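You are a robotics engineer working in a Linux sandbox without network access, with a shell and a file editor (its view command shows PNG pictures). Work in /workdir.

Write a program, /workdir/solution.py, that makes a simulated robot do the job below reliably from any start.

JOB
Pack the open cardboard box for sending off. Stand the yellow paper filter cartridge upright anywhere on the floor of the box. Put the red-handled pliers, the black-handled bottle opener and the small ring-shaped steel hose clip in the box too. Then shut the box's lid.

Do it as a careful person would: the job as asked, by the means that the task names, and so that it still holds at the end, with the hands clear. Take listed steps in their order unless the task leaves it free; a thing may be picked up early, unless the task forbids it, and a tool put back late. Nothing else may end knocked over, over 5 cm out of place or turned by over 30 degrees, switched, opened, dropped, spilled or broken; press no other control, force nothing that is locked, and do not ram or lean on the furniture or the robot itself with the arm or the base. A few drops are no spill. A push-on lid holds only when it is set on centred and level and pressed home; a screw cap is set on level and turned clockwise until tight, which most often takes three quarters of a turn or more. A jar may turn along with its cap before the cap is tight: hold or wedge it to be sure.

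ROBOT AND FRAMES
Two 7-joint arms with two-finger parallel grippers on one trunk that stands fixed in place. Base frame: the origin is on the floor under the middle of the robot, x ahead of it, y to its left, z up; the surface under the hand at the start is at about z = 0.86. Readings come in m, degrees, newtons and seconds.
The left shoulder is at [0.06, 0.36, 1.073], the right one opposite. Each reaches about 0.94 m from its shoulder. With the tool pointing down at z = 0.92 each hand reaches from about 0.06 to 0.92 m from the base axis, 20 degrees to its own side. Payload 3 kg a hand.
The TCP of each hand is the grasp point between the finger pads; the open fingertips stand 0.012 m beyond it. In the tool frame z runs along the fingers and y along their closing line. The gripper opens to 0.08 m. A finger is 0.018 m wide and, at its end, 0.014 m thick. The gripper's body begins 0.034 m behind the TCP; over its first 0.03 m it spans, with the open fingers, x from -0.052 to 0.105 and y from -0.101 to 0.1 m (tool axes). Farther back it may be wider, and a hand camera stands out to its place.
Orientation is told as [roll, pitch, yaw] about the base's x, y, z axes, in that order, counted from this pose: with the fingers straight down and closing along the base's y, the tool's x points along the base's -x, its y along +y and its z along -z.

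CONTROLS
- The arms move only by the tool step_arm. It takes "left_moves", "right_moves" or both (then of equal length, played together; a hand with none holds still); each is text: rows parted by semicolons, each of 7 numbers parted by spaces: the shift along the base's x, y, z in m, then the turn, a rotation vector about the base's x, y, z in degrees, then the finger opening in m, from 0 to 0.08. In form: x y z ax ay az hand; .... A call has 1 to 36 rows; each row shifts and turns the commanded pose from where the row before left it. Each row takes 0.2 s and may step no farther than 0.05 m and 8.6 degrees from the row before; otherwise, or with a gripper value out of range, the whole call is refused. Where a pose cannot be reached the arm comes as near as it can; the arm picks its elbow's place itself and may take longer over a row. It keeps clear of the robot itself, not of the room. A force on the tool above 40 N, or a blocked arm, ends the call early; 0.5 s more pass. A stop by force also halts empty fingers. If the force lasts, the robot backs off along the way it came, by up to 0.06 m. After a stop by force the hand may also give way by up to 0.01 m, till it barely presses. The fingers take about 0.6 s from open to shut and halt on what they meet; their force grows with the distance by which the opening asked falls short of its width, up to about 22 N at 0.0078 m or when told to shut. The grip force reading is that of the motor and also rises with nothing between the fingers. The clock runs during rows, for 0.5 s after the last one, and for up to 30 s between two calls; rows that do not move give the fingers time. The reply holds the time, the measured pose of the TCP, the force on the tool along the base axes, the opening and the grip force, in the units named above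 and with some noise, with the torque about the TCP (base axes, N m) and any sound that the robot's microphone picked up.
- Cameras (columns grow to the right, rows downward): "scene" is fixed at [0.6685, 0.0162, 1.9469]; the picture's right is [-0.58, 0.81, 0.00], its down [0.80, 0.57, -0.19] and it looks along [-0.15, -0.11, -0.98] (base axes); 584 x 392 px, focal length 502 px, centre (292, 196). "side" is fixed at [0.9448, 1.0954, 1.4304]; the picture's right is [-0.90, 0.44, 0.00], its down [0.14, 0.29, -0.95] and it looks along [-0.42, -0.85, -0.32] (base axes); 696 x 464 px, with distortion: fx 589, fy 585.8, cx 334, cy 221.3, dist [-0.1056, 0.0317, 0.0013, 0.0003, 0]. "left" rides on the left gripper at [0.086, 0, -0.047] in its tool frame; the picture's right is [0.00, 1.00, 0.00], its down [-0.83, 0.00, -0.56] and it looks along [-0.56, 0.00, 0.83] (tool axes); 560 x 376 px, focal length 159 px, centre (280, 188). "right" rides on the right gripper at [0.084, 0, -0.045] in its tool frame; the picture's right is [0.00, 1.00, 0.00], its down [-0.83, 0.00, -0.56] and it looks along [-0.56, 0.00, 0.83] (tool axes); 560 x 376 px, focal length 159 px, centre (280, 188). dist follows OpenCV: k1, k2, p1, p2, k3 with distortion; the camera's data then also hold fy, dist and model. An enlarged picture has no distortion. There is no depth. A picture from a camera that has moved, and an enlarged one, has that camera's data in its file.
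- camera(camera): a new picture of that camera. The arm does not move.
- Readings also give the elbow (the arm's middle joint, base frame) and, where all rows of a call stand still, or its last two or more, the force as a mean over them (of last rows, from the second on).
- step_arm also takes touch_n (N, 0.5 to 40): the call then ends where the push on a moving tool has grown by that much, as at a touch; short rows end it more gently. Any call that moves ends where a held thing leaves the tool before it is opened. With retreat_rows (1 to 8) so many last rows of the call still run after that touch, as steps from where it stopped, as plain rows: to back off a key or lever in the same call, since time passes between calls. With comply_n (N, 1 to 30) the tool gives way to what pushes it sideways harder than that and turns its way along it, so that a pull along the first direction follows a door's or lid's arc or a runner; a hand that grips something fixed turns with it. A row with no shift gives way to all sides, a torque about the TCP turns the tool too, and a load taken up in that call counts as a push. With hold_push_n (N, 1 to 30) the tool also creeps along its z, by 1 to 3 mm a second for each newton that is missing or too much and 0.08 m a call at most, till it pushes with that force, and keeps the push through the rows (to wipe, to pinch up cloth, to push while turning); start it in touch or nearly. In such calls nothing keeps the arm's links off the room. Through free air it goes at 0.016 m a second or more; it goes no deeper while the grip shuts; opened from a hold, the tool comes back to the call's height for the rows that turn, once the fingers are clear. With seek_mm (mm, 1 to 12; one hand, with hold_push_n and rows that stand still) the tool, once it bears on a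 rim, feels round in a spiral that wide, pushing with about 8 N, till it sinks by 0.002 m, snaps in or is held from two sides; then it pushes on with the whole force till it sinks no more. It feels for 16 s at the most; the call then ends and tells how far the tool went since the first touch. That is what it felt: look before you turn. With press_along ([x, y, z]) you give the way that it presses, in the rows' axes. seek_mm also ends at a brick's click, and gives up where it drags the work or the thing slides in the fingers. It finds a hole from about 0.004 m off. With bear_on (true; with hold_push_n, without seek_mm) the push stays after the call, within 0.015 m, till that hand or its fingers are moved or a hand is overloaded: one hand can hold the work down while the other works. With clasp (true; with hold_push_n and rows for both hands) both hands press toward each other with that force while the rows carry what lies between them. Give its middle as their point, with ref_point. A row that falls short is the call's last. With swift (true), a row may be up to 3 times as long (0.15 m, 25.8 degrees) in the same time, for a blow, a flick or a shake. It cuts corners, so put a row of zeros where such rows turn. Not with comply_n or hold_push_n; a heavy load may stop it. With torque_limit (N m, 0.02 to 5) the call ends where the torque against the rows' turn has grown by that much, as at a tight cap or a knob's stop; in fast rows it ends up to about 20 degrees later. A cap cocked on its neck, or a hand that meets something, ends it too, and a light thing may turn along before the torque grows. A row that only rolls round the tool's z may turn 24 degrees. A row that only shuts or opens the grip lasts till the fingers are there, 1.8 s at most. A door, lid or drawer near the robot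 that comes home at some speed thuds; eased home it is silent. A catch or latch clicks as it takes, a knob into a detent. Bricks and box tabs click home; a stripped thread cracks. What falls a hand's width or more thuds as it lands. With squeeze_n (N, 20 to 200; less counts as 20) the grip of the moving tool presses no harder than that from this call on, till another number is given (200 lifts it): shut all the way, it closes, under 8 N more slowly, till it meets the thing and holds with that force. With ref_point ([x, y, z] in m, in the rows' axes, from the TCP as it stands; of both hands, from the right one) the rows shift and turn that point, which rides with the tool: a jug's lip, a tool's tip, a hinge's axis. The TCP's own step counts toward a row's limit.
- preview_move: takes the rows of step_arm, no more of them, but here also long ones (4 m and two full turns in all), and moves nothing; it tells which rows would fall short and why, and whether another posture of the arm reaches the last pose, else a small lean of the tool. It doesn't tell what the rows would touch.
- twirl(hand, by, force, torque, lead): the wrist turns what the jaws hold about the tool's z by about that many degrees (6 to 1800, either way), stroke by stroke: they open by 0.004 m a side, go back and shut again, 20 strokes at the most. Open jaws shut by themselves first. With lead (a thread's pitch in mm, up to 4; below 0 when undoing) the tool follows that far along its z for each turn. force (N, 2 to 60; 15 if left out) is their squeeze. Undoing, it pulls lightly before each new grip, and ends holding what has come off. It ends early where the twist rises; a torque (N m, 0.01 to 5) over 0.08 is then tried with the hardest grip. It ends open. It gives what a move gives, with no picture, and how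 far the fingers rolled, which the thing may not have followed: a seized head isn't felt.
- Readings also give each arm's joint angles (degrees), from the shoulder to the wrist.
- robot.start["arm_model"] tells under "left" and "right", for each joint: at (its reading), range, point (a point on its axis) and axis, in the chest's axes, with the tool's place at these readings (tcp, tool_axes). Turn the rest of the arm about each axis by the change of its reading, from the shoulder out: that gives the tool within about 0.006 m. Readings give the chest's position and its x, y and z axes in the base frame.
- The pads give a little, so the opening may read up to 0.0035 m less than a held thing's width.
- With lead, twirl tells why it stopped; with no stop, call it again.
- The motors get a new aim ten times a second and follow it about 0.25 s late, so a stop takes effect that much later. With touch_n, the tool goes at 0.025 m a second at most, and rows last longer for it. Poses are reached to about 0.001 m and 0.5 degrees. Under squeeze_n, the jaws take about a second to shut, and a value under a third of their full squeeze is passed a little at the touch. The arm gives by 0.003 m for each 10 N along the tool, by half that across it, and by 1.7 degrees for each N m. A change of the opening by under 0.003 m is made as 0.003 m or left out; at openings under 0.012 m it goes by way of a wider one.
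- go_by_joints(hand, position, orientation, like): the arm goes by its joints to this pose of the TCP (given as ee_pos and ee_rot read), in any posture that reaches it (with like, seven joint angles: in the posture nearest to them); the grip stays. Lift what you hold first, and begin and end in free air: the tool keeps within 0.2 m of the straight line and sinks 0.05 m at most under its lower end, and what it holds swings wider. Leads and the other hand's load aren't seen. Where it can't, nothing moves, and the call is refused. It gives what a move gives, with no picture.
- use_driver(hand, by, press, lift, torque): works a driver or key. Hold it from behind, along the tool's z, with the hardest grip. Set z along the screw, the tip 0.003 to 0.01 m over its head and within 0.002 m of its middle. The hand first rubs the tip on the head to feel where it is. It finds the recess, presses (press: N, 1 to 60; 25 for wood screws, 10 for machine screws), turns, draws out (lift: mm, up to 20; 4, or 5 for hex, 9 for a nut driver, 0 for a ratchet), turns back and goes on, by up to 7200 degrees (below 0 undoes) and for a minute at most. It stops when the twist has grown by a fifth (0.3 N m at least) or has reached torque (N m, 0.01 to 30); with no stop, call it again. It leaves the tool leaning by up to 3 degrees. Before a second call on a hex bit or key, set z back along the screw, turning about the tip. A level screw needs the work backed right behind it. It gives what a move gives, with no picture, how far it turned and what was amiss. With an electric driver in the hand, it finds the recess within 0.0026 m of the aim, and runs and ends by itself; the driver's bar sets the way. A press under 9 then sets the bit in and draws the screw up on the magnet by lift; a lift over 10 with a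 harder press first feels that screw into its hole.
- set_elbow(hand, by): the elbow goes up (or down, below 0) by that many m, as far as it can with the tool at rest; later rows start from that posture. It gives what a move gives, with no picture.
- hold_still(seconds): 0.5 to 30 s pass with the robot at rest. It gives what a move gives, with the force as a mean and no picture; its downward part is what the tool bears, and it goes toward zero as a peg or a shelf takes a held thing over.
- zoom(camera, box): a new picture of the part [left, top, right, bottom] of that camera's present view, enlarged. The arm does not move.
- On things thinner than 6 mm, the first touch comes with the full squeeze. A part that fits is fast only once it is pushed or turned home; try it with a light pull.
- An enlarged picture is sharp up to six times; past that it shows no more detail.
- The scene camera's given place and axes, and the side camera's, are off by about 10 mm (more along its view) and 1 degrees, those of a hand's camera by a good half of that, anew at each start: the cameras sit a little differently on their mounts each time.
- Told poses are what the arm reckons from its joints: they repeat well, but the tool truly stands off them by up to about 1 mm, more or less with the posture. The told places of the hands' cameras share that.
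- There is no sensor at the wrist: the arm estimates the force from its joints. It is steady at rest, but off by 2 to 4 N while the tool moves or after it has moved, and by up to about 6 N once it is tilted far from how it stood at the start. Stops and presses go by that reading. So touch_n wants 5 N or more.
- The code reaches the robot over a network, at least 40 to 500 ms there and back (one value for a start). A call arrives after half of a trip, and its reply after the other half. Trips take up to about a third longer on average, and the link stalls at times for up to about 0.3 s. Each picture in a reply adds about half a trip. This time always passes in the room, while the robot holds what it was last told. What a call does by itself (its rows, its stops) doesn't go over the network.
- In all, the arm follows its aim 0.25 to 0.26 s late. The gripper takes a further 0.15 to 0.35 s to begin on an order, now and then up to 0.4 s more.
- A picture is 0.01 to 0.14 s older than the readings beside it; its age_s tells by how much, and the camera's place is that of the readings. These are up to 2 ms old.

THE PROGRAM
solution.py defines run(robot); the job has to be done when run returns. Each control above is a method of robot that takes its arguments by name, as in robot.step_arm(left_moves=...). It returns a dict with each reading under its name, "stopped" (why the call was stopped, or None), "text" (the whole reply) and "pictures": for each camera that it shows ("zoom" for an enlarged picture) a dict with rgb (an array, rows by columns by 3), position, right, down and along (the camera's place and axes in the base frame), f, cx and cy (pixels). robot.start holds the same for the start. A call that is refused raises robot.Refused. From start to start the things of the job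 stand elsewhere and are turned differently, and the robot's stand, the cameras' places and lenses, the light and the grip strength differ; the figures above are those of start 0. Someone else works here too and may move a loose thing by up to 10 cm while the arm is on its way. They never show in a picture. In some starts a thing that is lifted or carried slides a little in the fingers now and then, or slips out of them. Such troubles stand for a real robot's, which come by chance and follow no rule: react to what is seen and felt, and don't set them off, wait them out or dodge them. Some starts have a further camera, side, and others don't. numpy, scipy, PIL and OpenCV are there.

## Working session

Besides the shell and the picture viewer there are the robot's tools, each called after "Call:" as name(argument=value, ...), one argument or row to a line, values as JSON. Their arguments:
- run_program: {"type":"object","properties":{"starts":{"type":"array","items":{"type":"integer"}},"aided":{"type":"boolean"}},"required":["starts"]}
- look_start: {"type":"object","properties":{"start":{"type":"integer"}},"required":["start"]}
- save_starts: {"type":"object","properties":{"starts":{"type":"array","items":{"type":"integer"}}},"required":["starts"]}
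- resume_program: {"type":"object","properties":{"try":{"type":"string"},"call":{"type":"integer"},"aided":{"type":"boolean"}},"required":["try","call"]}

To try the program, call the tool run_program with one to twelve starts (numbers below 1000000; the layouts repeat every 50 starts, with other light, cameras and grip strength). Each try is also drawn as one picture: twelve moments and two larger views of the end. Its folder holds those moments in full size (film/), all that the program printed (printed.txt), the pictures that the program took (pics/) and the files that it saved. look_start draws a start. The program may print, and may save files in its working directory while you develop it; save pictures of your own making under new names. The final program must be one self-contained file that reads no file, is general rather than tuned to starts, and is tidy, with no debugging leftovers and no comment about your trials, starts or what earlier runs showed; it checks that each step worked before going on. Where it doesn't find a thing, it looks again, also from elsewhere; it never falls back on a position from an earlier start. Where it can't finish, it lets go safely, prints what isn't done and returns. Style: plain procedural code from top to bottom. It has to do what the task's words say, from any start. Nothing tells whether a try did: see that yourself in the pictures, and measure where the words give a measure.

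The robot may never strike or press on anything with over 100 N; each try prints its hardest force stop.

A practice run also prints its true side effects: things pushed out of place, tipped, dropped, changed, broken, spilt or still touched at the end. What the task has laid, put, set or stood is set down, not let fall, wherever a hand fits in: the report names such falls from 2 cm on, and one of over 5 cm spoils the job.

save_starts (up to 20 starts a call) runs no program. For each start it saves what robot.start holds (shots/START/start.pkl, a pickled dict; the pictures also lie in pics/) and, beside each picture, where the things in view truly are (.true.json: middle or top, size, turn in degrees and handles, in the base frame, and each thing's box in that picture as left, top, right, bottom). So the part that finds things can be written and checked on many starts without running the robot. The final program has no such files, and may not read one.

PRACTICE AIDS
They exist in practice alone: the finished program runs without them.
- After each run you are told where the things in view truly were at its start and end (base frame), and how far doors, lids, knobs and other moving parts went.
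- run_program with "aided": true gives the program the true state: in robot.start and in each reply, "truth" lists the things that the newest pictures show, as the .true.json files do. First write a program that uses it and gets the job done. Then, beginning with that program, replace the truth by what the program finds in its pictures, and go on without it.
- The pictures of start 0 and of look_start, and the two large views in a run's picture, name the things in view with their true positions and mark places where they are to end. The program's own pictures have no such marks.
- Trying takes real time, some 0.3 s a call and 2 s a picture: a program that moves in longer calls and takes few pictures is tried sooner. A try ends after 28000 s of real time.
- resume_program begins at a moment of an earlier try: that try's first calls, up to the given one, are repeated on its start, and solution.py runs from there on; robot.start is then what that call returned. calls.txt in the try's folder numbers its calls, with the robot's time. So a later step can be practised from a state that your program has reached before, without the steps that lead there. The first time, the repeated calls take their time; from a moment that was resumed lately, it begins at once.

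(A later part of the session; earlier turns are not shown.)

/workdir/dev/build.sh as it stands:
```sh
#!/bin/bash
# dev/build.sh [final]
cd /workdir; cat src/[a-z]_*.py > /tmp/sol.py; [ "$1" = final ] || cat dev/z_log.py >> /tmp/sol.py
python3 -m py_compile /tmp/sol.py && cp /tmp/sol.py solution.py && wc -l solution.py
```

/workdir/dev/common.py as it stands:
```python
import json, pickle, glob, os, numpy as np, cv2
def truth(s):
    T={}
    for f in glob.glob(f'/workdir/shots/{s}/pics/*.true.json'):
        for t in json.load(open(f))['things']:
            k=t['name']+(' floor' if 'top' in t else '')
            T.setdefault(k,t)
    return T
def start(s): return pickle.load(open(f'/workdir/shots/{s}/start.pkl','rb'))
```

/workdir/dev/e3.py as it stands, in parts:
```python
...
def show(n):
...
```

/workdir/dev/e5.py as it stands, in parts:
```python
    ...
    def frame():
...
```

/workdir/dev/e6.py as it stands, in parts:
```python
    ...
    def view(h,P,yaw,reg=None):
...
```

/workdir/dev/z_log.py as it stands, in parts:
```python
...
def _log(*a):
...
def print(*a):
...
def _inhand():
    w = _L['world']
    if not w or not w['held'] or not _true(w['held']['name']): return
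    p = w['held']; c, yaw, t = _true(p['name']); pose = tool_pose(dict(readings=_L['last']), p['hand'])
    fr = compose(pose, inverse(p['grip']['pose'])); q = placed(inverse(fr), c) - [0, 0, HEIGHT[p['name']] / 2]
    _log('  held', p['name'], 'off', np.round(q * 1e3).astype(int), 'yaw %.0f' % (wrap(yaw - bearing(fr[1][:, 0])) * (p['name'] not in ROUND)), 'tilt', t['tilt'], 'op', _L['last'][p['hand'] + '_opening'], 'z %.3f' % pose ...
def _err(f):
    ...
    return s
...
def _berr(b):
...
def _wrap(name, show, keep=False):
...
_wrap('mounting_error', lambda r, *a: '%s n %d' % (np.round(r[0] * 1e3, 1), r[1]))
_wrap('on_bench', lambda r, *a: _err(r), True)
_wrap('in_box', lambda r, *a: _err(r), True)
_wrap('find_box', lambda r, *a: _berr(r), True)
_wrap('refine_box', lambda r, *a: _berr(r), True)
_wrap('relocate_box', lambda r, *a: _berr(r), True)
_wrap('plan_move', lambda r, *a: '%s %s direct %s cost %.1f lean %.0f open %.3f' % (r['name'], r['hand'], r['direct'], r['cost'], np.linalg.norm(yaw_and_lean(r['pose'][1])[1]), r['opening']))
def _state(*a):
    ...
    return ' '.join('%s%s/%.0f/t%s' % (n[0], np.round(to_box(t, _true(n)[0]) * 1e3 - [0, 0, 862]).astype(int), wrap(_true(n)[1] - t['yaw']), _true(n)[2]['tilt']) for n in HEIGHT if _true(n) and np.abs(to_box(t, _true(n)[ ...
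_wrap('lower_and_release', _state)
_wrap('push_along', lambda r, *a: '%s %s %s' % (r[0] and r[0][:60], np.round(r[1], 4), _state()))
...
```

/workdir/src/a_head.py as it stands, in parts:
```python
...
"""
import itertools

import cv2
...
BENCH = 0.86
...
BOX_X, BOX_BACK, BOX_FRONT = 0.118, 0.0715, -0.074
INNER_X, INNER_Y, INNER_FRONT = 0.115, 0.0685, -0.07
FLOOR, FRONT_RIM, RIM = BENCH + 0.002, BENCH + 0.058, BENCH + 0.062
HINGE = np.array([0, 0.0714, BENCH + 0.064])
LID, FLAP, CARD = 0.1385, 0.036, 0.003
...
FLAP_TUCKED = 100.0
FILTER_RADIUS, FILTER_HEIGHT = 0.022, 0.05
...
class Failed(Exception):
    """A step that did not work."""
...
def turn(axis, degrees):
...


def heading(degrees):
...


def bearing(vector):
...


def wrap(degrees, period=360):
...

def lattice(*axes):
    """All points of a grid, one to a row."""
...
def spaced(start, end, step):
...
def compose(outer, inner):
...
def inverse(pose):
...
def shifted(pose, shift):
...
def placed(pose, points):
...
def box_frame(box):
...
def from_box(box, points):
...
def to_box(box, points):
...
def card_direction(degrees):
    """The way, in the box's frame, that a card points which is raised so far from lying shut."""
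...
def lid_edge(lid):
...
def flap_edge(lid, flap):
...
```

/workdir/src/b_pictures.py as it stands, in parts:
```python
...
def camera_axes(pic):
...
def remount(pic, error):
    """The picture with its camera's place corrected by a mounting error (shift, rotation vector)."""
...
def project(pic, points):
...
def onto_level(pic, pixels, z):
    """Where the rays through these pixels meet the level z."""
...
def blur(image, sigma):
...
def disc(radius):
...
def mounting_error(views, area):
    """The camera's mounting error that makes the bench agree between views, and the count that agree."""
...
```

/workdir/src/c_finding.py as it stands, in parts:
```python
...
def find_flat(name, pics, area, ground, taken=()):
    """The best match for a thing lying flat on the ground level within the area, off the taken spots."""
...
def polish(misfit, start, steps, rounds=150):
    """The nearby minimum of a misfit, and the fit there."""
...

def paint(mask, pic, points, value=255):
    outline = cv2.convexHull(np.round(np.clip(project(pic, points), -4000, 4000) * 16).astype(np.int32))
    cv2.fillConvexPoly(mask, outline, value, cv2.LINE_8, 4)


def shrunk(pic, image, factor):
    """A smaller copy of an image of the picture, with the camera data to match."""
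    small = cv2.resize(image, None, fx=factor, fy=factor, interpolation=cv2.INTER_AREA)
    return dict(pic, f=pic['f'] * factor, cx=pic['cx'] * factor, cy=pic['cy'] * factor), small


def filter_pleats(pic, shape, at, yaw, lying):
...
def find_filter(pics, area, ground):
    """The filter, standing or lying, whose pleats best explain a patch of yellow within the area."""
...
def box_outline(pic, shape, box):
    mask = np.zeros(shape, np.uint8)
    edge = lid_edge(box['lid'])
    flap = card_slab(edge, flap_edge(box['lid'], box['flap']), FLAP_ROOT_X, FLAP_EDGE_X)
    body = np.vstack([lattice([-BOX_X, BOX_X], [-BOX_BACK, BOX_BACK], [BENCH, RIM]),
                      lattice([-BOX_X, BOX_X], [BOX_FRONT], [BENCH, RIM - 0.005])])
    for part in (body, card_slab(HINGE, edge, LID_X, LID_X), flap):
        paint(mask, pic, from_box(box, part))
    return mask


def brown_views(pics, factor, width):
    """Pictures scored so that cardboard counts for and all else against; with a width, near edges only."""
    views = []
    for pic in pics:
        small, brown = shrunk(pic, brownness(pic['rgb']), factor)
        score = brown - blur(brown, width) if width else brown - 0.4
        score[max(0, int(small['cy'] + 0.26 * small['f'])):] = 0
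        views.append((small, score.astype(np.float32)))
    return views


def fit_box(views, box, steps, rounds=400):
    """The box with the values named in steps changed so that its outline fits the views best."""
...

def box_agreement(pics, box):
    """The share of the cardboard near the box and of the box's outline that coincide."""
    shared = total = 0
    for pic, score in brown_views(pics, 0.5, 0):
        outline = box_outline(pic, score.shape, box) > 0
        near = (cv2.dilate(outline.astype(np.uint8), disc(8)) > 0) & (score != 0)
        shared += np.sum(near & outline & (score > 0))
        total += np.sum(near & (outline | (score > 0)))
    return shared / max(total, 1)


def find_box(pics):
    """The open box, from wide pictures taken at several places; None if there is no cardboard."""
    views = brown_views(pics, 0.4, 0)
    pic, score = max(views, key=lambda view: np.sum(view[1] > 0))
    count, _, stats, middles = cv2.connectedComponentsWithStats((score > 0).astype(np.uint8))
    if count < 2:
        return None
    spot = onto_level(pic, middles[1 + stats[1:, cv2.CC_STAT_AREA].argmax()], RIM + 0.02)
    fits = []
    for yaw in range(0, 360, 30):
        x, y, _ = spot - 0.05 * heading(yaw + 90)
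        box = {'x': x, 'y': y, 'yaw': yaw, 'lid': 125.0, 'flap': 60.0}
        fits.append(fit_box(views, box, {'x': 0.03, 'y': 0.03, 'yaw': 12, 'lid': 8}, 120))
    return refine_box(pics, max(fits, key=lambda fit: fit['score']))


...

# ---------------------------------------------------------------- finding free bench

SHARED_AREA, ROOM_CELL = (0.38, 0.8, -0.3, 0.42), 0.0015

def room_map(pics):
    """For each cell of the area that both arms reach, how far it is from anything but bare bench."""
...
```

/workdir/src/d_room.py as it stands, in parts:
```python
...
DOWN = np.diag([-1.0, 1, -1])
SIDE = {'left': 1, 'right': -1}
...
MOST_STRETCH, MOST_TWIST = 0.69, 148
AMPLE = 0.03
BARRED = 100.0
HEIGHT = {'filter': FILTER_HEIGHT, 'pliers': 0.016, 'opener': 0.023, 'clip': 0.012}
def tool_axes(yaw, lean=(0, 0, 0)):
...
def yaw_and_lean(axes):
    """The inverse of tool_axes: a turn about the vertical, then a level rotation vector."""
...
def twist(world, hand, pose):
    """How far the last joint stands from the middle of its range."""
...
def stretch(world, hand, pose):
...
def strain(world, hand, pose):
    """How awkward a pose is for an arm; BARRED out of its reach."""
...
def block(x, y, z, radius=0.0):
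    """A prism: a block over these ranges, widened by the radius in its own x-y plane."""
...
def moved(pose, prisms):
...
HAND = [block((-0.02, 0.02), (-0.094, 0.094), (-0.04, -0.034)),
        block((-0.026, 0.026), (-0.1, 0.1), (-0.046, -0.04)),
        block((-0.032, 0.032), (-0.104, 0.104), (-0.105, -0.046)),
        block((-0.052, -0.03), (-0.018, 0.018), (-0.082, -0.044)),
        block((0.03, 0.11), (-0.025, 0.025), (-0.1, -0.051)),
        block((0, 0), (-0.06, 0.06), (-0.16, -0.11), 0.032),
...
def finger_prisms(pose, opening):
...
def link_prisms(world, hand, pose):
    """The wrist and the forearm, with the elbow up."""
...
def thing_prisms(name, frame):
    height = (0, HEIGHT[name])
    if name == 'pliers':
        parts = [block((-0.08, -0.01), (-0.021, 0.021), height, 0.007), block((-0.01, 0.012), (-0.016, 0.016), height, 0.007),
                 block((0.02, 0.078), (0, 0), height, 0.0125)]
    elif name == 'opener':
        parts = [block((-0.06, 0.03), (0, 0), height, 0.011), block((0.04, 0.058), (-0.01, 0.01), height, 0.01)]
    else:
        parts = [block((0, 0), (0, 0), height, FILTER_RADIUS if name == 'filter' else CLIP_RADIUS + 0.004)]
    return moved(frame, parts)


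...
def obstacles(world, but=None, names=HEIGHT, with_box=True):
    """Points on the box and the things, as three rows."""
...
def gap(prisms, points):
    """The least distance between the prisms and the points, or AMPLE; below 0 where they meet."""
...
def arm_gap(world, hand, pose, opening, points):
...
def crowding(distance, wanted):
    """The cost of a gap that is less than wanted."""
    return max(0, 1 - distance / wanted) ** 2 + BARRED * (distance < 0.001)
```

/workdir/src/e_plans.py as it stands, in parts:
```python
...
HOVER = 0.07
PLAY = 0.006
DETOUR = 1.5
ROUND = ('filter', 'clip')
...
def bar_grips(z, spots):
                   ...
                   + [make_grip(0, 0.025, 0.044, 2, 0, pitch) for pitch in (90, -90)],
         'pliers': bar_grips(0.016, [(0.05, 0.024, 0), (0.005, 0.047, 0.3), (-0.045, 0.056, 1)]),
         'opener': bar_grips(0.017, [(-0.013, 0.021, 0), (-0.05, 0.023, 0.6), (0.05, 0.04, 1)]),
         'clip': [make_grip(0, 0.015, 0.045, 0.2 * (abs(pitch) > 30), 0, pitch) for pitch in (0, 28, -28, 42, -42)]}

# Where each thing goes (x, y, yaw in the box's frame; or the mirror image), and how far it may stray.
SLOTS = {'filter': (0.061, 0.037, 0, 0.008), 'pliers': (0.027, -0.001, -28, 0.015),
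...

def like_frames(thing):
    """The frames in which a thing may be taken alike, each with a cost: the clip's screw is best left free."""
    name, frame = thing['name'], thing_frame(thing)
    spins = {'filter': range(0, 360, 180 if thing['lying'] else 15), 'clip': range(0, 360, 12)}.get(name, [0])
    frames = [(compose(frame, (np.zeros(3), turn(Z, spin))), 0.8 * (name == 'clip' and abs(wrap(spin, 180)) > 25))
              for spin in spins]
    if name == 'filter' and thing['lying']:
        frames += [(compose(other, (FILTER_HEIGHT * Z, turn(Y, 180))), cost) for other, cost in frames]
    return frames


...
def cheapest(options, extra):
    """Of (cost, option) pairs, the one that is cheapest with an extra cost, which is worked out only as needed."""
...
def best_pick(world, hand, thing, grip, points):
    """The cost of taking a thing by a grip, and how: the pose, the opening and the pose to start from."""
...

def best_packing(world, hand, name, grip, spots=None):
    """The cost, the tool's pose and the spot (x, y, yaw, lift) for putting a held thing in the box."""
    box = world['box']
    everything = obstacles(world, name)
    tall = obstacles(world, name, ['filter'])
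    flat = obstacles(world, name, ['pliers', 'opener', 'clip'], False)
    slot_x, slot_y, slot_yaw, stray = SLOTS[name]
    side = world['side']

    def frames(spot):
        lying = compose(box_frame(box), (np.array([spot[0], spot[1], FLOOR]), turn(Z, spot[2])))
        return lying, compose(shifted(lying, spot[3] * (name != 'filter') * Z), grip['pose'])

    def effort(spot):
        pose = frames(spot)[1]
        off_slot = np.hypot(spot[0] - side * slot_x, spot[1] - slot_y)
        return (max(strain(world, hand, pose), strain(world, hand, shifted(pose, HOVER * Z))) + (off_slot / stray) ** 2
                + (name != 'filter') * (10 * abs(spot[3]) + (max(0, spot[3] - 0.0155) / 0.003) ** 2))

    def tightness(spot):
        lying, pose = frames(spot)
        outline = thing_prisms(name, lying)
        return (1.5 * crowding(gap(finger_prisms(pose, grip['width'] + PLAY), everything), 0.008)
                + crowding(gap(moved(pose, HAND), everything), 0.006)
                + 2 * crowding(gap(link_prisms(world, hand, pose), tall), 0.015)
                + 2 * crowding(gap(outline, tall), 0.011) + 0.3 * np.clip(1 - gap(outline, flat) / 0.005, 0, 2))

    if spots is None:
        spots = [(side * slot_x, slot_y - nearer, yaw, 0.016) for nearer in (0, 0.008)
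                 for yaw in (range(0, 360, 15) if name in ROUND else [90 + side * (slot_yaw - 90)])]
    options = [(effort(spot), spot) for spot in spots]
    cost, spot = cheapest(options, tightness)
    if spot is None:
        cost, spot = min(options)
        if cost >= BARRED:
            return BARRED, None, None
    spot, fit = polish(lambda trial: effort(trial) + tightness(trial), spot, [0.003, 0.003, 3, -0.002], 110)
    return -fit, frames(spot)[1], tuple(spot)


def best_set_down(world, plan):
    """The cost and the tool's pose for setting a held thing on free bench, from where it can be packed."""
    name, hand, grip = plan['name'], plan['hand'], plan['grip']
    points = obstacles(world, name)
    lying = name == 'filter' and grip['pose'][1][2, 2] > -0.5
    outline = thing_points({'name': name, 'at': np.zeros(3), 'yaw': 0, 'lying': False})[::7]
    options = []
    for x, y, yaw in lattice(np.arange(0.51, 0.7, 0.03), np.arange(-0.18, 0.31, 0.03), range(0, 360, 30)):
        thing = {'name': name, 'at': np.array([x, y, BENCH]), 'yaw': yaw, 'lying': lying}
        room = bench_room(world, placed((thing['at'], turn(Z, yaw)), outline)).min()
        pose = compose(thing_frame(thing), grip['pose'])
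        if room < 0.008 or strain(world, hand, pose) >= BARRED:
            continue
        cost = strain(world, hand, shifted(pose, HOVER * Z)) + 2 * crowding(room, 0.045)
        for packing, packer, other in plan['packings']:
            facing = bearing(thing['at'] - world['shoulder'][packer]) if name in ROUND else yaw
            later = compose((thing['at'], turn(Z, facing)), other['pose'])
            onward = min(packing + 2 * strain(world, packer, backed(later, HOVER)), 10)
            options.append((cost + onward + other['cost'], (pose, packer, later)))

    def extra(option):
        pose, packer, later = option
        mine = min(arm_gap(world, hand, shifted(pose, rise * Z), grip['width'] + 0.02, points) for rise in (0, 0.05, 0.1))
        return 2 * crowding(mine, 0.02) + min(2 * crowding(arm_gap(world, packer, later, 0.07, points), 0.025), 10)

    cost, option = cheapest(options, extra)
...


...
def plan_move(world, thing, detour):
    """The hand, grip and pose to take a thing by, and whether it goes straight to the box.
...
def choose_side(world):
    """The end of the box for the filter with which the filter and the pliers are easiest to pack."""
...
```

```bash
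cd /workdir && python3 - <<'E'
def edit(p, pairs):
    s=open(p).read()
    for a,b in pairs:
        if isinstance(a,tuple):
            i=s.index(a[0]); j=s.index(a[1],i) if a[1] else len(s); s=s[:i]+b+s[j:]
        else:
            assert s.count(a)==1,(p,a,s.count(a)); s=s.replace(a,b)
    open(p,'w').write(s)
open('dev/edit.py','w').write('''def edit(p, pairs):
    p='/workdir/'+p; s=open(p).read()
    for a,b in pairs:
        if isinstance(a,tuple):
            i=s.index(a[0]); j=s.index(a[1],i) if a[1] else len(s); s=s[:i]+b+s[j:]
        else:
            assert s.count(a)==1,(p,a,s.count(a)); s=s.replace(a,b)
    open(p,'w').write(s)
''')
edit('src/c_finding.py',[
(("def paint(","def shrunk"),'''def paint(mask, pic, points, value=255):
    """Fill the outline of a convex body, as far as it lies in front of the camera."""
    depth = (points - pic['position']) @ pic['along'] - 0.02
    if depth.min() < 0:
        i, j = np.nonzero((depth[:, None] > 0) & (depth < 0))
        points = np.vstack([points[depth > 0], points[i] + (points[j] - points[i]) * (depth[i] / (depth[i] - depth[j]))[:, None]])
    if len(points):
        cv2.fillConvexPoly(mask, cv2.convexHull(np.round(project(pic, points) * 16).astype(np.int32)), value, cv2.LINE_8, 4)


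'''),
("lattice([-BOX_X, BOX_X], [BOX_FRONT], [BENCH, RIM - 0.005])","lattice([-BOX_X, BOX_X], [BOX_FRONT], [BENCH, FRONT_RIM])"),
("""        score = brown - blur(brown, width) if width else brown - 0.4
        score[max(0, int(small['cy'] + 0.26 * small['f'])):] = 0
        views.append((small, score.astype(np.float32)))
""","""        seen = np.ones(brown.shape, np.uint8)
        for part in pic['blind']:
            paint(seen, small, part, 0)
        usual = blur(brown * seen, width) / (blur(seen, width) + 1e-6) if width else 0.4
        views.append((small, ((brown - usual) * seen).astype(np.float32)))
"""),
(("def box_agreement","def find_box"),'''def box_agreement(pics, box):
    """The share of a band along the box's outline that is cardboard inside and something else outside."""
    agree = []
    for pic, score in brown_views(pics, 0.5, 0):
        outline = box_outline(pic, score.shape, box)
        band = (cv2.morphologyEx(outline, cv2.MORPH_GRADIENT, disc(5)) > 0) & (score != 0)
        agree.append(((outline > 0) == (score > 0))[band])
    return np.concatenate(agree + [np.zeros(5)]).mean()


'''),
(("def find_box","# ---------------------------------------------------------------- finding free"),'''def find_box(pics, lid, flap):
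    """The box, from wide pictures taken at several places and a guess at the angles of its lid and flap."""
    views = brown_views(pics, 0.4, 0)
    pic, score = max(views, key=lambda view: np.sum(view[1] > 0))
    count, _, stats, middles = cv2.connectedComponentsWithStats((score > 0).astype(np.uint8))
    spot = onto_level(pic, middles[1 + stats[1:, cv2.CC_STAT_AREA].argmax() if count > 1 else 0], RIM + 0.02)
    fits = []
    for yaw in range(0, 360, 30):
        x, y, _ = spot - 0.05 * heading(yaw + 90)
        box = {'x': x, 'y': y, 'yaw': yaw, 'lid': lid, 'flap': flap}
        fits.append(fit_box(views, box, {'x': 0.03, 'y': 0.03, 'yaw': 12, 'lid': 8}, 120))
    return refine_box(pics, max(fits, key=lambda fit: fit['score']), ('lid', 'flap'))


def refine_box(pics, box, hinges=()):
    """The box with its place, and the angles of these hinges, measured anew."""
    steps = {'x': 0.001, 'y': 0.001, 'yaw': 0.5} | {hinge: {'lid': 1, 'flap': 3}[hinge] for hinge in hinges}
    for factor, width, scale in ((0.5, 0, 4), (1, 5, 1.5), (1, 2.5, 0.6)):
        box = fit_box(brown_views(pics, factor, width), box, {key: step * scale for key, step in steps.items()})
    return dict(box, score=box_agreement(pics, box))


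'''),
("SHARED_AREA, ROOM_CELL = (0.38, 0.8, -0.3, 0.42), 0.0015","SHARED_AREA, ROOM_CELL = (0.38, 0.8, -0.26, 0.4), 0.0015"),
])
edit('src/e_plans.py',[
("""bar_grips(0.016, [(0.05, 0.024, 0), (0.005, 0.047, 0.3), (-0.045, 0.056, 1)])""","""bar_grips(0.016, [(0.005, 0.048, 0), (-0.006, 0.05, 0.5)])"""),
("""bar_grips(0.017, [(-0.013, 0.021, 0), (-0.05, 0.023, 0.6), (0.05, 0.04, 1)])""","""bar_grips(0.017, [(-0.013, 0.021, 0), (-0.028, 0.022, 0.6), (0.002, 0.018, 0.6)])"""),
(("# Where each thing goes","def like_frames"),'''# Where each thing goes (x, y, yaw and roll in the box's frame; or the mirror image), and how far it may stray.
SLOTS = {'filter': (0.063, 0.022, 0, 0, 0.008), 'pliers': (0.002, -0.007, -31, 6, 0.02),
         'opener': (-0.041, -0.027, -18, 2, 0.03), 'clip': (-0.028, 0.012, 0, 0, 0.06)}


'''),
(("def best_packing","def best_set_down"),'''def best_packing(world, hand, name, grip, spots=None):
    """The cost, the tool's pose and the spot for putting a held thing in the box.

    A spot is the thing's x, y and yaw in the box, and its lift and roll when it is let go: the
    gripper's body is longer than the box is wide, so it has to stay above the rim and off the lid.
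    """
    box, side = world['box'], world['side']
    everything = obstacles(world, name)
    tall = obstacles(world, name, ['filter'])
    flat = obstacles(world, name, ['pliers', 'opener', 'clip'], False)
    slot_x, slot_y, slot_yaw, slot_roll, stray = SLOTS[name]

    def frames(spot):
        lying = compose(box_frame(box), (np.array([spot[0], spot[1], FLOOR]), turn(Z, spot[2])))
        held = lying if name == 'filter' else compose(lying, (spot[3] * Z, turn(X, spot[4])))
        return lying, compose(held, grip['pose'])

    def effort(spot):
        pose = frames(spot)[1]
        off_slot = np.hypot(spot[0] - side * slot_x, spot[1] - slot_y)
        return (max(strain(world, hand, pose), strain(world, hand, shifted(pose, HOVER * Z))) + (off_slot / stray) ** 2
                + (name != 'filter') * (10 * abs(spot[3]) + (max(0, spot[3] - 0.0165) / 0.003) ** 2 + (spot[4] / 25) ** 2))

    def tightness(spot):
        lying, pose = frames(spot)
        outline = thing_prisms(name, lying)
        overlap = np.clip(1 - gap(outline[:1], flat) / 0.005, 0, 3)
        return (1.5 * crowding(gap(finger_prisms(pose, grip['width'] + PLAY), everything), 0.008)
                + 1.5 * crowding(gap(moved(pose, HAND), everything), 0.007)
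                + 2 * crowding(gap(link_prisms(world, hand, pose), tall), 0.015)
                + 2 * crowding(gap(outline, tall), 0.011) + (0.02 if name == 'clip' else 0.5) * overlap)

    if spots is None:
        spots = [(side * slot_x, slot_y - nearer, yaw, 0.018, side * slot_roll) for nearer in (0, 0.008)
                 for yaw in (range(0, 360, 15) if name in ROUND else [90 + side * (slot_yaw - 90)])]
    options = [(effort(spot), spot) for spot in spots]
    cost, spot = cheapest(options, tightness)
    if spot is None:
        cost, spot = min(options)
        if cost >= BARRED:
            return BARRED, None, None
    spot, fit = polish(lambda trial: effort(trial) + tightness(trial), spot, [0.003, 0.002, 2, 0.001, 1], 200)
    return -fit, frames(spot)[1], tuple(spot)


'''),
("np.arange(-0.18, 0.31, 0.03)","np.arange(-0.15, 0.31, 0.03)"),
])
edit('src/d_room.py',[
("""    return max(0, 1 - distance / wanted) ** 2 + BARRED * (distance < 0.001)""","""    return max(0, 1 - distance / wanted) ** 2 + BARRED * (np.clip(1.5 - distance / 0.001, 0, None))"""),
("block((-0.06, 0.03), (0, 0), height, 0.011), block((0.04, 0.058), (-0.01, 0.01), height, 0.01)]","block((-0.06, 0.012), (0, 0), height, 0.0105), block((0.04, 0.058), (-0.01, 0.01), height, 0.01),\n                 block((0.012, 0.04), (0, 0), height, 0.007)]"),
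])
E
sed -i 's/^    try:\n      for n/&/' dev/t_plan.py; (python3 dev/t_plan.py $(seq 0 14) > /tmp/l1.txt & python3 dev/t_plan.py $(seq 15 29) > /tmp/l2.txt; wait; cat /tmp/l1.txt /tmp/l2.txt)
```

```text
0 +1 F r25 0.4+0.0| P l 0.0+1.1| O l 0.0+1.6| C r 0.9+0.7| 17s
1 +1 F r 0.0+0.3| via l 1.3 P r 0.1+1.1| O r 0.0+1.6| C r 0.0+0.7| 10s
2 +1 F r25 0.3+0.1| via l 1.5 P r 0.0+1.1| via l 1.6 O r 0.0+1.6| C r28* 1.2+1.7| 17s
3 +1 F r25 0.3+0.0| via l 1.1 P r 0.0+1.1| via l 1.6 O r 0.0+1.6| C r28* 0.4+1.3| 16s
4 -1 F r 0.0+0.3| P l 0.0+1.1| O l 0.0+1.8| C l 0.0+0.8| 15s
5 +1 F r 0.0+0.3| via l 1.1 P r 0.0+1.1| O r 0.0+1.6| C r 1.2+0.7| 10s
6 +1 F r 0.0+0.3| via l 1.3 P r 0.0+1.1| via l 1.6 O r 0.0+1.6| C r 0.0+0.7| 12s
7 -1 F r 0.0+0.3| via l 1.2 P r 0.0+1.1| via l 1.8 O r 0.0+1.6| via l 0.7 C r 0.0+0.7| 15s
8 +1 F r25 0.3+0.0| P l 0.1+1.7| via l 2.0 O r 0.0+1.6| C r 0.0+1.0| 16s
9 -1 via l38* 0.8 F r25 0.3+0.1| via l 1.2 P r 0.1+1.0| via l 1.7 O r 0.0+1.6| via l28* 1.6 C r 0.0+1.2| 23s
10 +1 F l 0.0+0.3| P l 0.0+1.1| O l 0.0+1.9| C l 0.0+0.9| 13s
11 -1 F r 0.0+0.3| P l 0.0+1.1| O l 0.0+1.9| C l28* 0.7+0.7| 12s
12 +1 F r25 0.3+0.1| P l 0.1+2.4| via l28* 2.2 O r 0.1+1.5| via r28* 8.3 C r28* 0.4+4.1| 21s
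13 -1 F r25 0.4+0.0| via r 3.0 P r 0.3+1.7| via l 1.8 O r 0.1+1.5| C r 0.0+1.8| 13s
14 +1 F r25 0.3+0.0| via l 1.1 P r 0.0+1.1| O r 0.5+1.6| C r 0.0+0.7| 10s
15 -1 F r25 0.3+0.0| via l 2.1 P r 0.0+1.1| O l 0.1+1.9| C l 0.0+2.6| 19s
16 +1 F r 0.0+0.3| via l 1.2 P r 0.0+1.1| via l 1.7 O r 0.0+1.6| C r 1.2+0.7| 11s
17 -1 F r25 0.3+0.0| P r 0.0+2.9| via l 2.1 O r 0.0+1.9| C r 0.0+2.7| 14s
18 +1 F l25 0.5+0.4| P l 0.0+1.3| O l 0.0+1.8| via l28* 2.0 C r28* 0.4+0.7| 24s
19 -1 F r25 0.3+0.0| via l 1.2 P r 0.0+1.1| O l 0.4+2.0| C r 0.0+2.0| 19s
20 -1 F r 0.0+0.3| P l 0.1+1.9| O l 0.2+2.0| C r 0.0+0.7| 12s
21 -1 F r25 0.4+0.0| P l 0.0+1.1| O l 0.0+1.7| C l 0.0+0.6| 15s
22 -1 F r25 0.7+0.0| P r 0.1+1.2| via l 1.7 O r 0.0+1.6| C r 0.0+2.8| 13s
23 +1 F r25 0.3+0.0| P r 0.0+1.2| via l 1.6 O r 0.0+1.6| C r28* 0.4+1.3| 14s
24 -1 F r 0.0+0.3| P r 0.0+1.1| O l 0.0+1.9| C r 0.0+0.7| 11s
25 -1 F r25 0.4+0.0| P l 0.0+1.2| O l 0.0+1.6| C l 0.0+1.0| 13s
26 +1 F r25 0.3+0.0| via l 1.2 P r 0.0+1.2| via l 1.6 O r 0.0+1.6| C r28* 0.7+1.3| 14s
27 -1 F r25 0.3+0.1| P r 0.1+1.0| via l 1.6 O r 0.0+1.6| C r 0.0+1.3| 12s
28 +1 F r25 0.3+0.0| via l 1.1 P r 0.0+1.1| O r 0.0+1.6| C r28* 0.4+0.6| 14s
29 -1 F r 0.0+0.3| via l 1.4 P r 0.0+1.4| O r 0.2+1.6| C r 0.0+0.6| 12s
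```

```bash
cd /workdir && cat > src/f_moves.py <<'E'

# ---------------------------------------------------------------- moving and looking

OPEN, SHUT = 0.08, 0.0
TOUCH = 7
LOWEST_CARRY = 0.98


def tool_pose(world, hand):
    readings = world['readings']
    axes = Rotation.from_euler('xyz', readings[f'{hand}_ee_rot'], degrees=True).as_matrix() @ DOWN
    return np.array(readings[f'{hand}_ee_pos']), axes


def opening_of(world, hand):
    return world['readings'][f'{hand}_opening']


def holding(world, hand):
    return world['held'] is not None and world['held']['hand'] == hand


def load_prisms(world, hand, pose):
    held = world['held']
    return thing_prisms(held['name'], compose(pose, inverse(held['grip']['pose']))) if holding(world, hand) else []


def check_held(world, hand):
    held, stopped = world['held'], world['readings']['stopped'] or ''
    if holding(world, hand) and ('left the tool' in stopped or opening_of(world, hand) < held['grip']['width'] / 2):
        world['held'], world['last seen'][held['name']] = None, tool_pose(world, hand)[0]
        raise Failed(f"the {held['name']} slipped out of the fingers")


def set_opening(world, hand, opening):
    world['asked'][hand] = min(opening, OPEN)
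    world['readings'] = world['robot'].step_arm(**{f'{hand}_moves': f"0 0 0 0 0 0 {world['asked'][hand]:.4f}"})


def follow(world, hand, way, step, **options):
    """Move through the poses in steps no longer than this; tells why the arm stopped early, if it did."""
    rows = []
    for start, end in itertools.pairwise([tool_pose(world, hand)] + way):
        change = np.append(end[0] - start[0], np.degrees(Rotation.from_matrix(end[1] @ start[1].T).as_rotvec()))
        count = int(np.ceil(max(np.linalg.norm(change[:3]) / step, np.linalg.norm(change[3:]) / 8, 1)))
        rows += [' '.join(f'{value:.5f}' for value in (*change / count, world['asked'][hand]))] * count
    for first in range(0, len(rows), 36):
        moves = {f'{hand}_moves': ';'.join(rows[first:first + 36])}
        if f'{hand} hand would fall short' in world['robot'].preview_move(**moves):
            world['unreached'].append((hand, way[-1]))
            raise Failed(f'the {hand} arm cannot reach a pose')
        world['readings'] = world['robot'].step_arm(**moves, **options)
        check_held(world, hand)
        if world['readings']['stopped']:
            return world['readings']['stopped']
    return None


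def go_in(world, hand, way, step):
    """Feel the way into a tight place, noting where it began; tells why the arm stopped early, if it did."""
    world['way out'] = hand, tool_pose(world, hand)
    return follow(world, hand, way, step, touch_n=TOUCH)


def back_out(world):
    """Leave a tight place, with the fingers as they are."""
    if world['way out']:
        hand, pose = world['way out']
        follow(world, hand, [pose], 0.015)
        world['way out'] = None


def within_reach(world, hand, pose):
    """The pose, drawn toward the shoulder as far as is needed to reach it."""
    inward = 0.004 * heading(bearing(world['shoulder'][hand] - pose[0]))
    while stretch(world, hand, pose) > MOST_STRETCH:
        pose = shifted(pose, inward)
    return pose


def route(world, hand, start, goal, level):
    """Poses that lead up to the level, across and down, with the last joint staying within its range."""
    first, last = (np.hstack([pose[0], twist(world, hand, pose), yaw_and_lean(pose[1])[1]]) for pose in (start, goal))
    high_first, high_last = first.copy(), last.copy()
    high_first[2], high_last[2] = max(first[2], level), max(last[2], level)
    way = []
    for a, b in itertools.pairwise([first, high_first, high_last, last]):
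        count = int(np.ceil(max(np.linalg.norm((b - a)[:3]) / 0.03, np.linalg.norm((b - a)[3:]) / 6)))
        for values in np.linspace(a, b, count + 1)[1:]:
            yaw = values[3] + bearing(values[:3] - world['shoulder'][hand]) - 45 * SIDE[hand]
            way.append(within_reach(world, hand, (values[:3], tool_axes(yaw, values[4:]))))
    return way


def cross_over(world, hand, goal, opening):
    """Go to a pose by the lowest way that is clear; empty fingers take this opening."""
    back_out(world)
    held = world['held'] if holding(world, hand) else None
    points = obstacles(world)
    width = opening_of(world, hand) if held else max(opening, opening_of(world, hand))

    def room(pose):
        return min(arm_gap(world, hand, pose, width, points), gap(load_prisms(world, hand, pose), points))

    start = tool_pose(world, hand)
    wanted = min(0.025, room(start), room(goal)) - 0.003
    levels = list(np.arange(LOWEST_CARRY, 1.25, 0.04))
    if np.linalg.norm(goal[0] - start[0]) < 0.03:
        levels.insert(0, 0)
    best = (-np.inf, None)
    for level in levels:
        way = route(world, hand, start, goal, level)
        best = max(best, (min(map(room, way), default=AMPLE), way), key=lambda pair: pair[0])
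        if best[0] >= wanted:
            break
    if best[0] < min(wanted, 0.003):
        world['unreached'].append((hand, goal))
        raise Failed(f'the {hand} arm has no clear way')
    world['asked'][hand] = SHUT if held else opening
    stopped = follow(world, hand, best[1], 0.04)
    if stopped:
        raise Failed(f'the {hand} arm stopped on its way: {stopped}')


def park(world, hands):
    """Take those of these hands that are over the bench up and out to their own sides."""
    for hand in sorted(world['out'] & set(hands)):
        cross_over(world, hand, (np.array([0.4, 0.56 * SIDE[hand], 1.25]), tool_axes(0)), OPEN)
        world['out'].remove(hand)


def travel(world, hand, goal, opening=OPEN):
    """Go to a pose, with the other arm out of the way."""
    park(world, set(SIDE) - {hand})
    world['out'].add(hand)
    cross_over(world, hand, goal, opening)


def look(world, hand, points=None):
    """A picture from a hand's camera, with the parts that block its view; with points, enlarged to hold just these."""
    pose = tool_pose(world, hand)
    if points is None:
        pic = world['robot'].camera(camera=hand)['pictures'][hand]
    else:
        lens = world['lens'][hand]
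        position, axes = compose(pose, lens['mount'])
        pixels = project(dict(lens, position=position, right=axes[:, 0], down=axes[:, 1], along=axes[:, 2]), points)
        size = np.array(lens['rgb'].shape[1::-1])
        low = np.clip(pixels.min(0) - 4, 0, size - 60)
        high = np.clip(pixels.max(0) + 4, low + 60, size)
        pic = world['robot'].zoom(camera=hand, box=[int(value) for value in (*low, *high)])['pictures']['zoom']
    prisms = finger_prisms(pose, opening_of(world, hand)) + moved(pose, HAND[:3]) + load_prisms(world, hand, pose)
    blind = [placed((middle, axes), lattice(*[[-1, 1]] * 3) * (half + [radius, radius, 0] + 0.003))
             for middle, axes, half, radius in prisms]
    return dict(remount(pic, world['mounting'][hand]), blind=blind)


def corners(area, z=BENCH + 0.01):
    return lattice(area[:2], area[2:], [z])


def around(point, reach):
    return point[0] - reach, point[0] + reach, point[1] - reach, point[1] + reach


def nearest_hand(world, point):
    return min(SIDE, key=lambda hand: np.linalg.norm(world['shoulder'][hand] - point))


def go_and_face(world, hand, target, turned_by, slant, distance):
    """Put the upright hand where its camera sees the target from so far and so much off the vertical."""
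    yaw = bearing(target - world['shoulder'][hand]) + turned_by
    eye = target + distance * (np.cos(np.radians(slant)) * Z - np.sin(np.radians(slant)) * heading(yaw))
    pose = shifted((eye, tool_axes(yaw)), -tool_axes(yaw) @ world['lens'][hand]['mount'][0])
    travel(world, hand, within_reach(world, hand, pose))
E
cat > src/g_survey.py <<'E'

# ---------------------------------------------------------------- keeping track of the box and the things

# Places (x, y, z, yaw) from which the left hand looks over the bench; the right hand's are their mirror images.
STATIONS = [(0.55, 0.38, 1.27, 0), (0.55, 0.0, 1.26, 0), (0.6, 0.14, 1.21, -90)]
MORE_STATIONS = [(0.56, 0.3, 1.2, 75), (0.45, 0.1, 1.2, -40), (0.68, 0.2, 1.17, -150), (0.42, 0.3, 1.2, -70)]
LIKELY = {'filter': 0.55, 'pliers': 0.55, 'opener': 0.5, 'clip': 0.55}
SURE = 0.75
BOX_FITS = 0.8


def new_world(robot):
    start = robot.start
    world = {'robot': robot, 'readings': start, 'asked': dict.fromkeys(SIDE, OPEN), 'out': set(SIDE), 'way out': None,
             'unreached': [], 'box': None, 'side': 1, 'things': {}, 'held': None, 'last seen': {},
             'mistaken': {name: [] for name in HEIGHT}, 'room': None, 'shoulder': {}, 'lens': {}, 'mounting': {}}
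    for hand in SIDE:
        pic = start['pictures'][hand]
        world['shoulder'][hand] = np.add(start['chest position'], start['arm_model'][hand]['point'][0])
        world['lens'][hand] = dict(pic, mount=compose(inverse(tool_pose(world, hand)), (pic['position'], camera_axes(pic))))
        world['mounting'][hand] = np.zeros(6)
    return world


def look_from(world, hand, station):
    """A wide picture from a station, then four enlarged ones, and the area of the bench that these show."""
    x, y, z, yaw = station
    pose = np.array([x, y * SIDE[hand], z]), tool_axes(yaw * SIDE[hand])
    travel(world, hand, within_reach(world, hand, pose))
    under = tool_pose(world, hand)[0] * [1, 1, 0], turn(Z, yaw * SIDE[hand])
    tiles = [placed(under, corners(around(middle, 0.12))) for middle in lattice([-0.09, 0.15], [-0.115, 0.115])]
    low, high = np.min(tiles, (0, 1)), np.max(tiles, (0, 1))
    return [look(world, hand)] + [look(world, hand, tile) for tile in tiles], (low[0], high[0], low[1], high[1])


def calibrated_views(world, hand):
    """Look from the stations until the hand's camera is calibrated; gives the corrected views."""
    views = [look_from(world, hand, station) for station in STATIONS[:-1]]
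    for station in STATIONS[-1:] + MORE_STATIONS:
        views.append(look_from(world, hand, station))
        error, count = mounting_error([pics for pics, _ in views], (0.33, 0.95, *sorted([-0.3 * SIDE[hand], 0.6 * SIDE[hand]])))
        if count >= 60:
            break
    world['mounting'][hand] = error
    return [([remount(pic, error) for pic in pics], area) for pics, area in views]


def over_box(world, point):
    return bool((np.abs(to_box(world['box'], point)[:2]) < [INNER_X, INNER_Y]).all())


def on_bench(world, name, pics, area):
    """The best match for a thing on the bench."""
    if name == 'filter':
        thing = find_filter(pics, area, BENCH)
    else:
        thing = find_flat(name, pics, area, BENCH, world['mistaken'][name])
    return dict(thing, score=0.0) if thing['score'] and over_box(world, thing['at']) else thing


def in_box(world, name, pic):
    """The best match for a thing in the box."""
    thing = find_flat(name, [pic], around(box_frame(world['box'])[0], 0.14), FLOOR)
    return thing if over_box(world, thing['at']) else dict(thing, score=0.0)


def accept_box(world, box):
    """Take a new measurement of the box, with what is in it riding along; a poor fit puts the box in doubt."""
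    if box['score'] < BOX_FITS:
        world['box']['score'] = 0.0
        raise Failed('the box is not as it was last seen')
    for thing in world['things'].values():
        if thing['at'][2] > BENCH:
            thing['at'] = from_box(box, to_box(world['box'], thing['at']))
            thing['yaw'] += box['yaw'] - world['box']['yaw']
    world['box'] = box


def locate_box(world, pics):
    """Find the box in wide pictures, taking more of them until it fits."""
    guess = world['box'] or {'lid': 125.0, 'flap': 60.0}
    for station in STATIONS + MORE_STATIONS:
        box = find_box(pics, guess['lid'], guess['flap']) if len(pics) > 2 else {'score': 0.0}
        if box['score'] > BOX_FITS:
            accept_box(world, box)
            return
        pics.append(look_from(world, 'right', station)[0][0])
    raise Failed('the box was not found')


def box_hand(world):
    return nearest_hand(world, box_frame(world['box'])[0])


def measure_box(world):
    """Measure the box's place and the angles of its lid and flap from two sides."""
    if world['box']['score'] < BOX_FITS:
        locate_box(world, [])
    hand, box, pics = box_hand(world), world['box'], []
    ends = np.vstack([lattice([0], [BOX_FRONT, BOX_BACK], [BENCH, RIM]), lid_edge(box['lid']), flap_edge(box['lid'], box['flap'])])
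    bounds = (ends[:, None] + lattice([-BOX_X - 0.02, BOX_X + 0.02], [-0.02, 0.02], [0])).reshape(-1, 3)
    for turned_by in (-50, 50):
        go_and_face(world, hand, from_box(box, [0, 0.03, 0.95]), turned_by, 22, 0.37)
        pics.append(look(world, hand, from_box(box, bounds)))
    accept_box(world, refine_box(pics, box, ('lid', 'flap')))


def look_into_box(world):
    """A picture of the box's floor from above; the box's place is measured in it anew."""
    hand, box = box_hand(world), world['box']
    go_and_face(world, hand, from_box(box, [0, 0, FLOOR]), 0, 7, 0.35)
    pic = look(world, hand, from_box(box, lattice([-0.14, 0.14], [-0.095, 0.095], [RIM])))
    accept_box(world, refine_box([pic], box))
    return pic


def survey(world):
    views = {hand: calibrated_views(world, hand) for hand in SIDE}
    locate_box(world, [pics[0] for pics, _ in views['right'] + views['left'][1:]])
    for name in HEIGHT:
        for pics, area in views['left'] + views['right']:
            thing = on_bench(world, name, pics[1:], area)
            if thing['score'] > world['things'].get(name, {'score': LIKELY[name]})['score']:
                world['things'][name] = thing
            if thing['score'] > SURE:
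                break
    measure_box(world)


def forget(world, name):
    world['last seen'][name] = world['things'].pop(name)['at']


def search(world, name):
    """Look for a thing where it was last seen, then in the box, then all over the bench."""
    def found(thing):
        if thing['score'] > LIKELY[name]:
            world['things'][name] = thing
        return name in world['things']

    if name in world['last seen']:
        near = np.append(world['last seen'][name][:2], BENCH)
        hand, area = nearest_hand(world, near), around(near, 0.16)
        go_and_face(world, hand, near, 0, 20, 0.35)
        if found(on_bench(world, name, [look(world, hand, corners(area))], area)):
            return
    if found(in_box(world, name, look_into_box(world))):
        return
    for hand, station in [*itertools.product(SIDE, STATIONS), *itertools.product(SIDE, MORE_STATIONS)]:
        pics, area = look_from(world, hand, station)
        if found(on_bench(world, name, pics[1:], area)):
            return
    raise Failed(f'the {name} was not found')


def check_contents(world):
    """Look into the box for all that is thought to be in it."""
    pic = look_into_box(world)
    for name in [name for name, thing in world['things'].items() if thing['at'][2] > BENCH]:
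        thing = in_box(world, name, pic)
        if thing['score'] > LIKELY[name]:
            world['things'][name] = thing
        else:
            forget(world, name)
E
rm src/g_job.py
cat > src/h_job.py <<'E'

# ---------------------------------------------------------------- packing

def has_moved(before, now):
    spin = abs(wrap(now['yaw'] - before['yaw'], 180 if now['name'] == 'filter' else 360))
    return (np.linalg.norm(now['at'] - before['at']) > 0.012 or now['lying'] != before['lying']
            or (now['lying'] and now['name'] != 'clip' and spin > 15))


def approach(world, name, detour):
    """Come to hover over a thing, planning anew until a close look finds it where it was thought to be."""
    for _ in range(4):
        before = world['things'][name]
        plan = plan_move(world, before, detour)
        hand = plan['hand']
        world['room'] = None if plan['direct'] else room_map(look_from(world, hand, (0.55, 0.07 * SIDE[hand], 1.27, 0))[0])
        travel(world, hand, plan['hover'], plan['opening'])
        pic = look(world, hand, corners(around(before['at'], 0.1 if name in ROUND else 0.13)))
        now = in_box(world, name, pic) if before['at'][2] > BENCH else on_bench(world, name, [pic], around(before['at'], 0.2))
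        if now['score'] < LIKELY[name]:
            forget(world, name)
            search(world, name)
            now = world['things'][name]
            if not has_moved(before, now) and now['score'] < SURE - 0.1:
                world['mistaken'][name].append((*now['at'][:2], 0.02))
                forget(world, name)
                raise Failed(f'what seemed to be the {name} is something else')
        world['things'][name] = now
        pick = None if has_moved(before, now) else best_pick(world, hand, now, plan['grip'], obstacles(world, name))[1]
        if pick:
            travel(world, hand, pick['hover'], pick['opening'])
            return dict(plan, **pick)
    raise Failed(f'the {name} does not stay in its place')


def take(world, plan):
    """Go down from the hover, grip the thing, check its width and lift it."""
    hand, name = plan['hand'], plan['name']
    if go_in(world, hand, [plan['pose']], 0.01):
        raise Failed(f'the fingers met something on their way to the {name}')
    set_opening(world, hand, SHUT)
    if abs(opening_of(world, hand) - plan['grip']['width']) > 0.007:
        set_opening(world, hand, plan['opening'])
        raise Failed(f'the grip on the {name} failed')
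    plan['grip'] = dict(plan['grip'], width=opening_of(world, hand))
    world['held'] = plan
    forget(world, name)
    back_out(world)


def release(world, ground):
    """Open the fingers just enough, note where the thing now is, and back out."""
    held, world['held'] = world['held'], None
    hand, name = held['hand'], held['name']
    at, axes = compose(tool_pose(world, hand), inverse(held['grip']['pose']))
    lying = name == 'filter' and axes[2, 2] < 0.5
    at = at + lying * FILTER_HEIGHT / 2 * axes[:, 2]
    world['things'][name] = {'name': name, 'at': np.append(at[:2], ground), 'yaw': bearing(axes[:, 2 * lying]),
                             'lying': lying or name != 'filter', 'score': 1.0}
    set_opening(world, hand, opening_of(world, hand) + PLAY)
    back_out(world)


def lower_and_release(world, pose, ground):
    """Lower the held thing to the pose, or till it touches just short of that, and let go."""
    hand, name = world['held']['hand'], world['held']['name']
    follow(world, hand, [shifted(pose, HOVER * Z)], 0.015)
    if not go_in(world, hand, [shifted(pose, 0.012 * Z)], 0.01):
        follow(world, hand, [shifted(pose, -0.0007 * Z)], 0.003, touch_n=TOUCH)
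    if tool_pose(world, hand)[0][2] > pose[0][2] + 0.012:
        world['unreached'].append((hand, pose))
        raise Failed(f'the {name} met something on its way down')
    release(world, ground)


def set_down(world):
    """Set the held thing down on free bench, or else where it was taken from."""
    held = world['held']
    pose = (best_set_down(world, held)[1] if world['room'] is not None else None) or held['pose']
    travel(world, held['hand'], shifted(pose, HOVER * Z))
    lower_and_release(world, pose, FLOOR if over_box(world, pose[0]) else BENCH)


def packing_pose(world, spots=None):
    held = world['held']
    cost, pose, spot = best_packing(world, held['hand'], held['name'], held['grip'], spots)
    if cost >= BARRED:
        raise Failed(f"there is no room for the {held['name']} in the box")
    return pose, spot


def put_in_box(world):
    """Carry the held thing over the box, measure the box from there, put the thing in and look at the result."""
    hand = world['held']['hand']
    pose, spot = packing_pose(world)
    travel(world, hand, shifted(pose, 0.1 * Z))
    accept_box(world, refine_box([look(world, hand)], world['box']))
    lower_and_release(world, packing_pose(world, [spot])[0], FLOOR)
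    check_contents(world)


def is_packed(world, name):
    thing = world['things'].get(name)
    if not thing or thing['at'][2] < FLOOR:
        return False
    slot = [world['side'] * SLOTS[name][0], SLOTS[name][1]]
    return name != 'filter' or (not thing['lying'] and np.linalg.norm(to_box(world['box'], thing['at'])[:2] - slot) < 0.018)


def unpacked(world):
    return [name for name in HEIGHT if not is_packed(world, name)]


def pack(world):
    """Put the things in the box one by one, going over what went wrong."""
    detours = dict.fromkeys(HEIGHT, DETOUR)
    for _ in range(30):
        try:
            if world['held']:
                set_down(world)
            if world['box']['score'] < BOX_FITS:
                measure_box(world)
            if not unpacked(world):
                return
            name = unpacked(world)[0]
            if name not in world['things']:
                search(world, name)
                continue
            take(world, approach(world, name, detours[name]))
            if world['held']['direct']:
                put_in_box(world)
            else:
                detours[name] *= 2
                set_down(world)
        except Failed as trouble:
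            print(trouble)
    raise Failed('too many attempts went wrong')


# ---------------------------------------------------------------- shutting the lid

def pushing_poses(world, hand, points):
    """Poses of the upright hand, its fingers side by side along the hinge, at points in the box's frame."""
    ways = [[(from_box(world['box'], point), tool_axes(world['box']['yaw'] + facing)) for point in points]
            for facing in (90, -90)]
    return min(ways, key=lambda way: max(abs(twist(world, hand, pose)) for pose in way))


def behind_edge(lid):
    """Where the TCP is when the side of the fingers meets the lid's free edge."""
    return lid_edge(lid) + CARD / 2 * card_direction(lid + 90) + [0, 0.0095, 0.006]


def on_lid(lid):
    """Where the TCP is when the fingertips meet the lid's outside."""
    return HINGE + (LID - 0.014) * card_direction(lid) + CARD / 2 * card_direction(lid + 90) + [0, 0.009, 0.012]


def push_along(world, points, leave, **options):
    """Come down with shut fingers to the first point, push along the rest, and leave by this shift."""
    hand = box_hand(world)
    way = pushing_poses(world, hand, points)
    travel(world, hand, within_reach(world, hand, shifted(way[0], 0.06 * Z)), SHUT)
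    follow(world, hand, way[:1], 0.015)
    stopped = follow(world, hand, way[1:], 0.006, **options)
    reached = tool_pose(world, hand)
    away = shifted(reached, box_frame(world['box'])[1] @ leave)
    follow(world, hand, [away, within_reach(world, hand, shifted(away, 0.06 * Z))], 0.015)
    return stopped, to_box(world['box'], reached[0])


def raise_lid(world):
    """Push the lid from behind till it stands nearly upright."""
    lid = world['box']['lid']
    push_along(world, [behind_edge(lid) + 0.015 * Y] + [behind_edge(a) for a in spaced(lid, 100, 3)], 0.01 * Y, touch_n=15)
    world['box']['lid'] = 100.0


def fold_flap(world):
    """Press the flap's edge down along its arc to its stop."""
    box = world['box']
    tips = [lid_edge(box['lid']) + (FLAP - 0.003) * card_direction(box['lid'] - a) + 0.0135 * Z
            for a in spaced(min(box['flap'], 90), FLAP_TUCKED + 12, 5)]
    push_along(world, [tips[0] + 0.012 * Z] + tips, 0.01 * Z, touch_n=TOUCH)
    box['flap'] = FLAP_TUCKED


def lower_lid(world):
    """Push the lid over and down till it lies on the box."""
    lid = world['box']['lid']
    points = [behind_edge(lid) + 0.015 * Y] + [behind_edge(a) for a in spaced(lid, 85, 3)] if lid > 85 else [on_lid(lid + 6)]
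    push_along(world, points + [on_lid(a) for a in spaced(min(lid, 80), -1, 3)], 0.01 * Z, touch_n=15)
    world['box']['lid'] = 0.0


def shut_lid(world):
    for _ in range(10):
        try:
            measure_box(world)
            box = world['box']
            if box['lid'] < 3:
                return
            if box['lid'] > 107:
                raise_lid(world)
            elif box['flap'] < 88 and box['lid'] > 60:
                fold_flap(world)
            else:
                lower_lid(world)
        except Failed as trouble:
            print(trouble)
    raise Failed('the lid would not shut')


# ---------------------------------------------------------------- the job

def let_go(world):
    """Lower what is still held straight down till it touches, and let go of it."""
    hand = world['held']['hand']
    pose = tool_pose(world, hand)
    go_in(world, hand, [shifted(pose, (BENCH + 0.016 - pose[0][2]) * Z)], 0.01)
    release(world, BENCH)


def run(robot):
    world = new_world(robot)
    try:
        survey(world)
        world['side'] = choose_side(world)
        pack(world)
        shut_lid(world)
        print('The box is packed and shut.')
    except (Failed, robot.Refused) as trouble:
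        print(f"Stopped: {trouble}. Not packed: {', '.join(unpacked(world)) or 'nothing'}. The lid is not shut.")
    for step in (set_down, let_go):
        with contextlib.suppress(Failed, robot.Refused):
            if world['held']:
                step(world)
    for hand in SIDE:
        with contextlib.suppress(Failed, robot.Refused):
            park(world, [hand])
E
python3 - <<'E'
exec(open('/workdir/dev/edit.py').read())
edit('src/a_head.py',[("import itertools\n","import contextlib\nimport itertools\n")])
edit('dev/z_log.py',[("_wrap('relocate_box', lambda r, *a: _berr(r), True)\n",""),("_wrap('lower_and_release', _state)","_wrap('release', _state)"),
("    _log('  held', p['name'], 'off'","    if np.abs(q).max() > .0035 or (t['tilt'] > 6 and p['name'] != 'opener' and pose[1][2, 2] < -.99): _log('  held', p['name'], 'off'"),
("_wrap('on_bench', lambda r, *a: _err(r), True)","_wrap('on_bench', lambda r, *a: _err(r) if r['score'] > .45 or len(a[2]) == 1 else None, True)"),
("_wrap('find_box', lambda r, *a: _berr(r), True)\n",""),
("_wrap('plan_move', lambda r, *a: '%s %s direct","_wrap('approach', lambda r, *a: '%s %s direct")])
E
dev/build.sh
```

```text
1562 solution.py
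```

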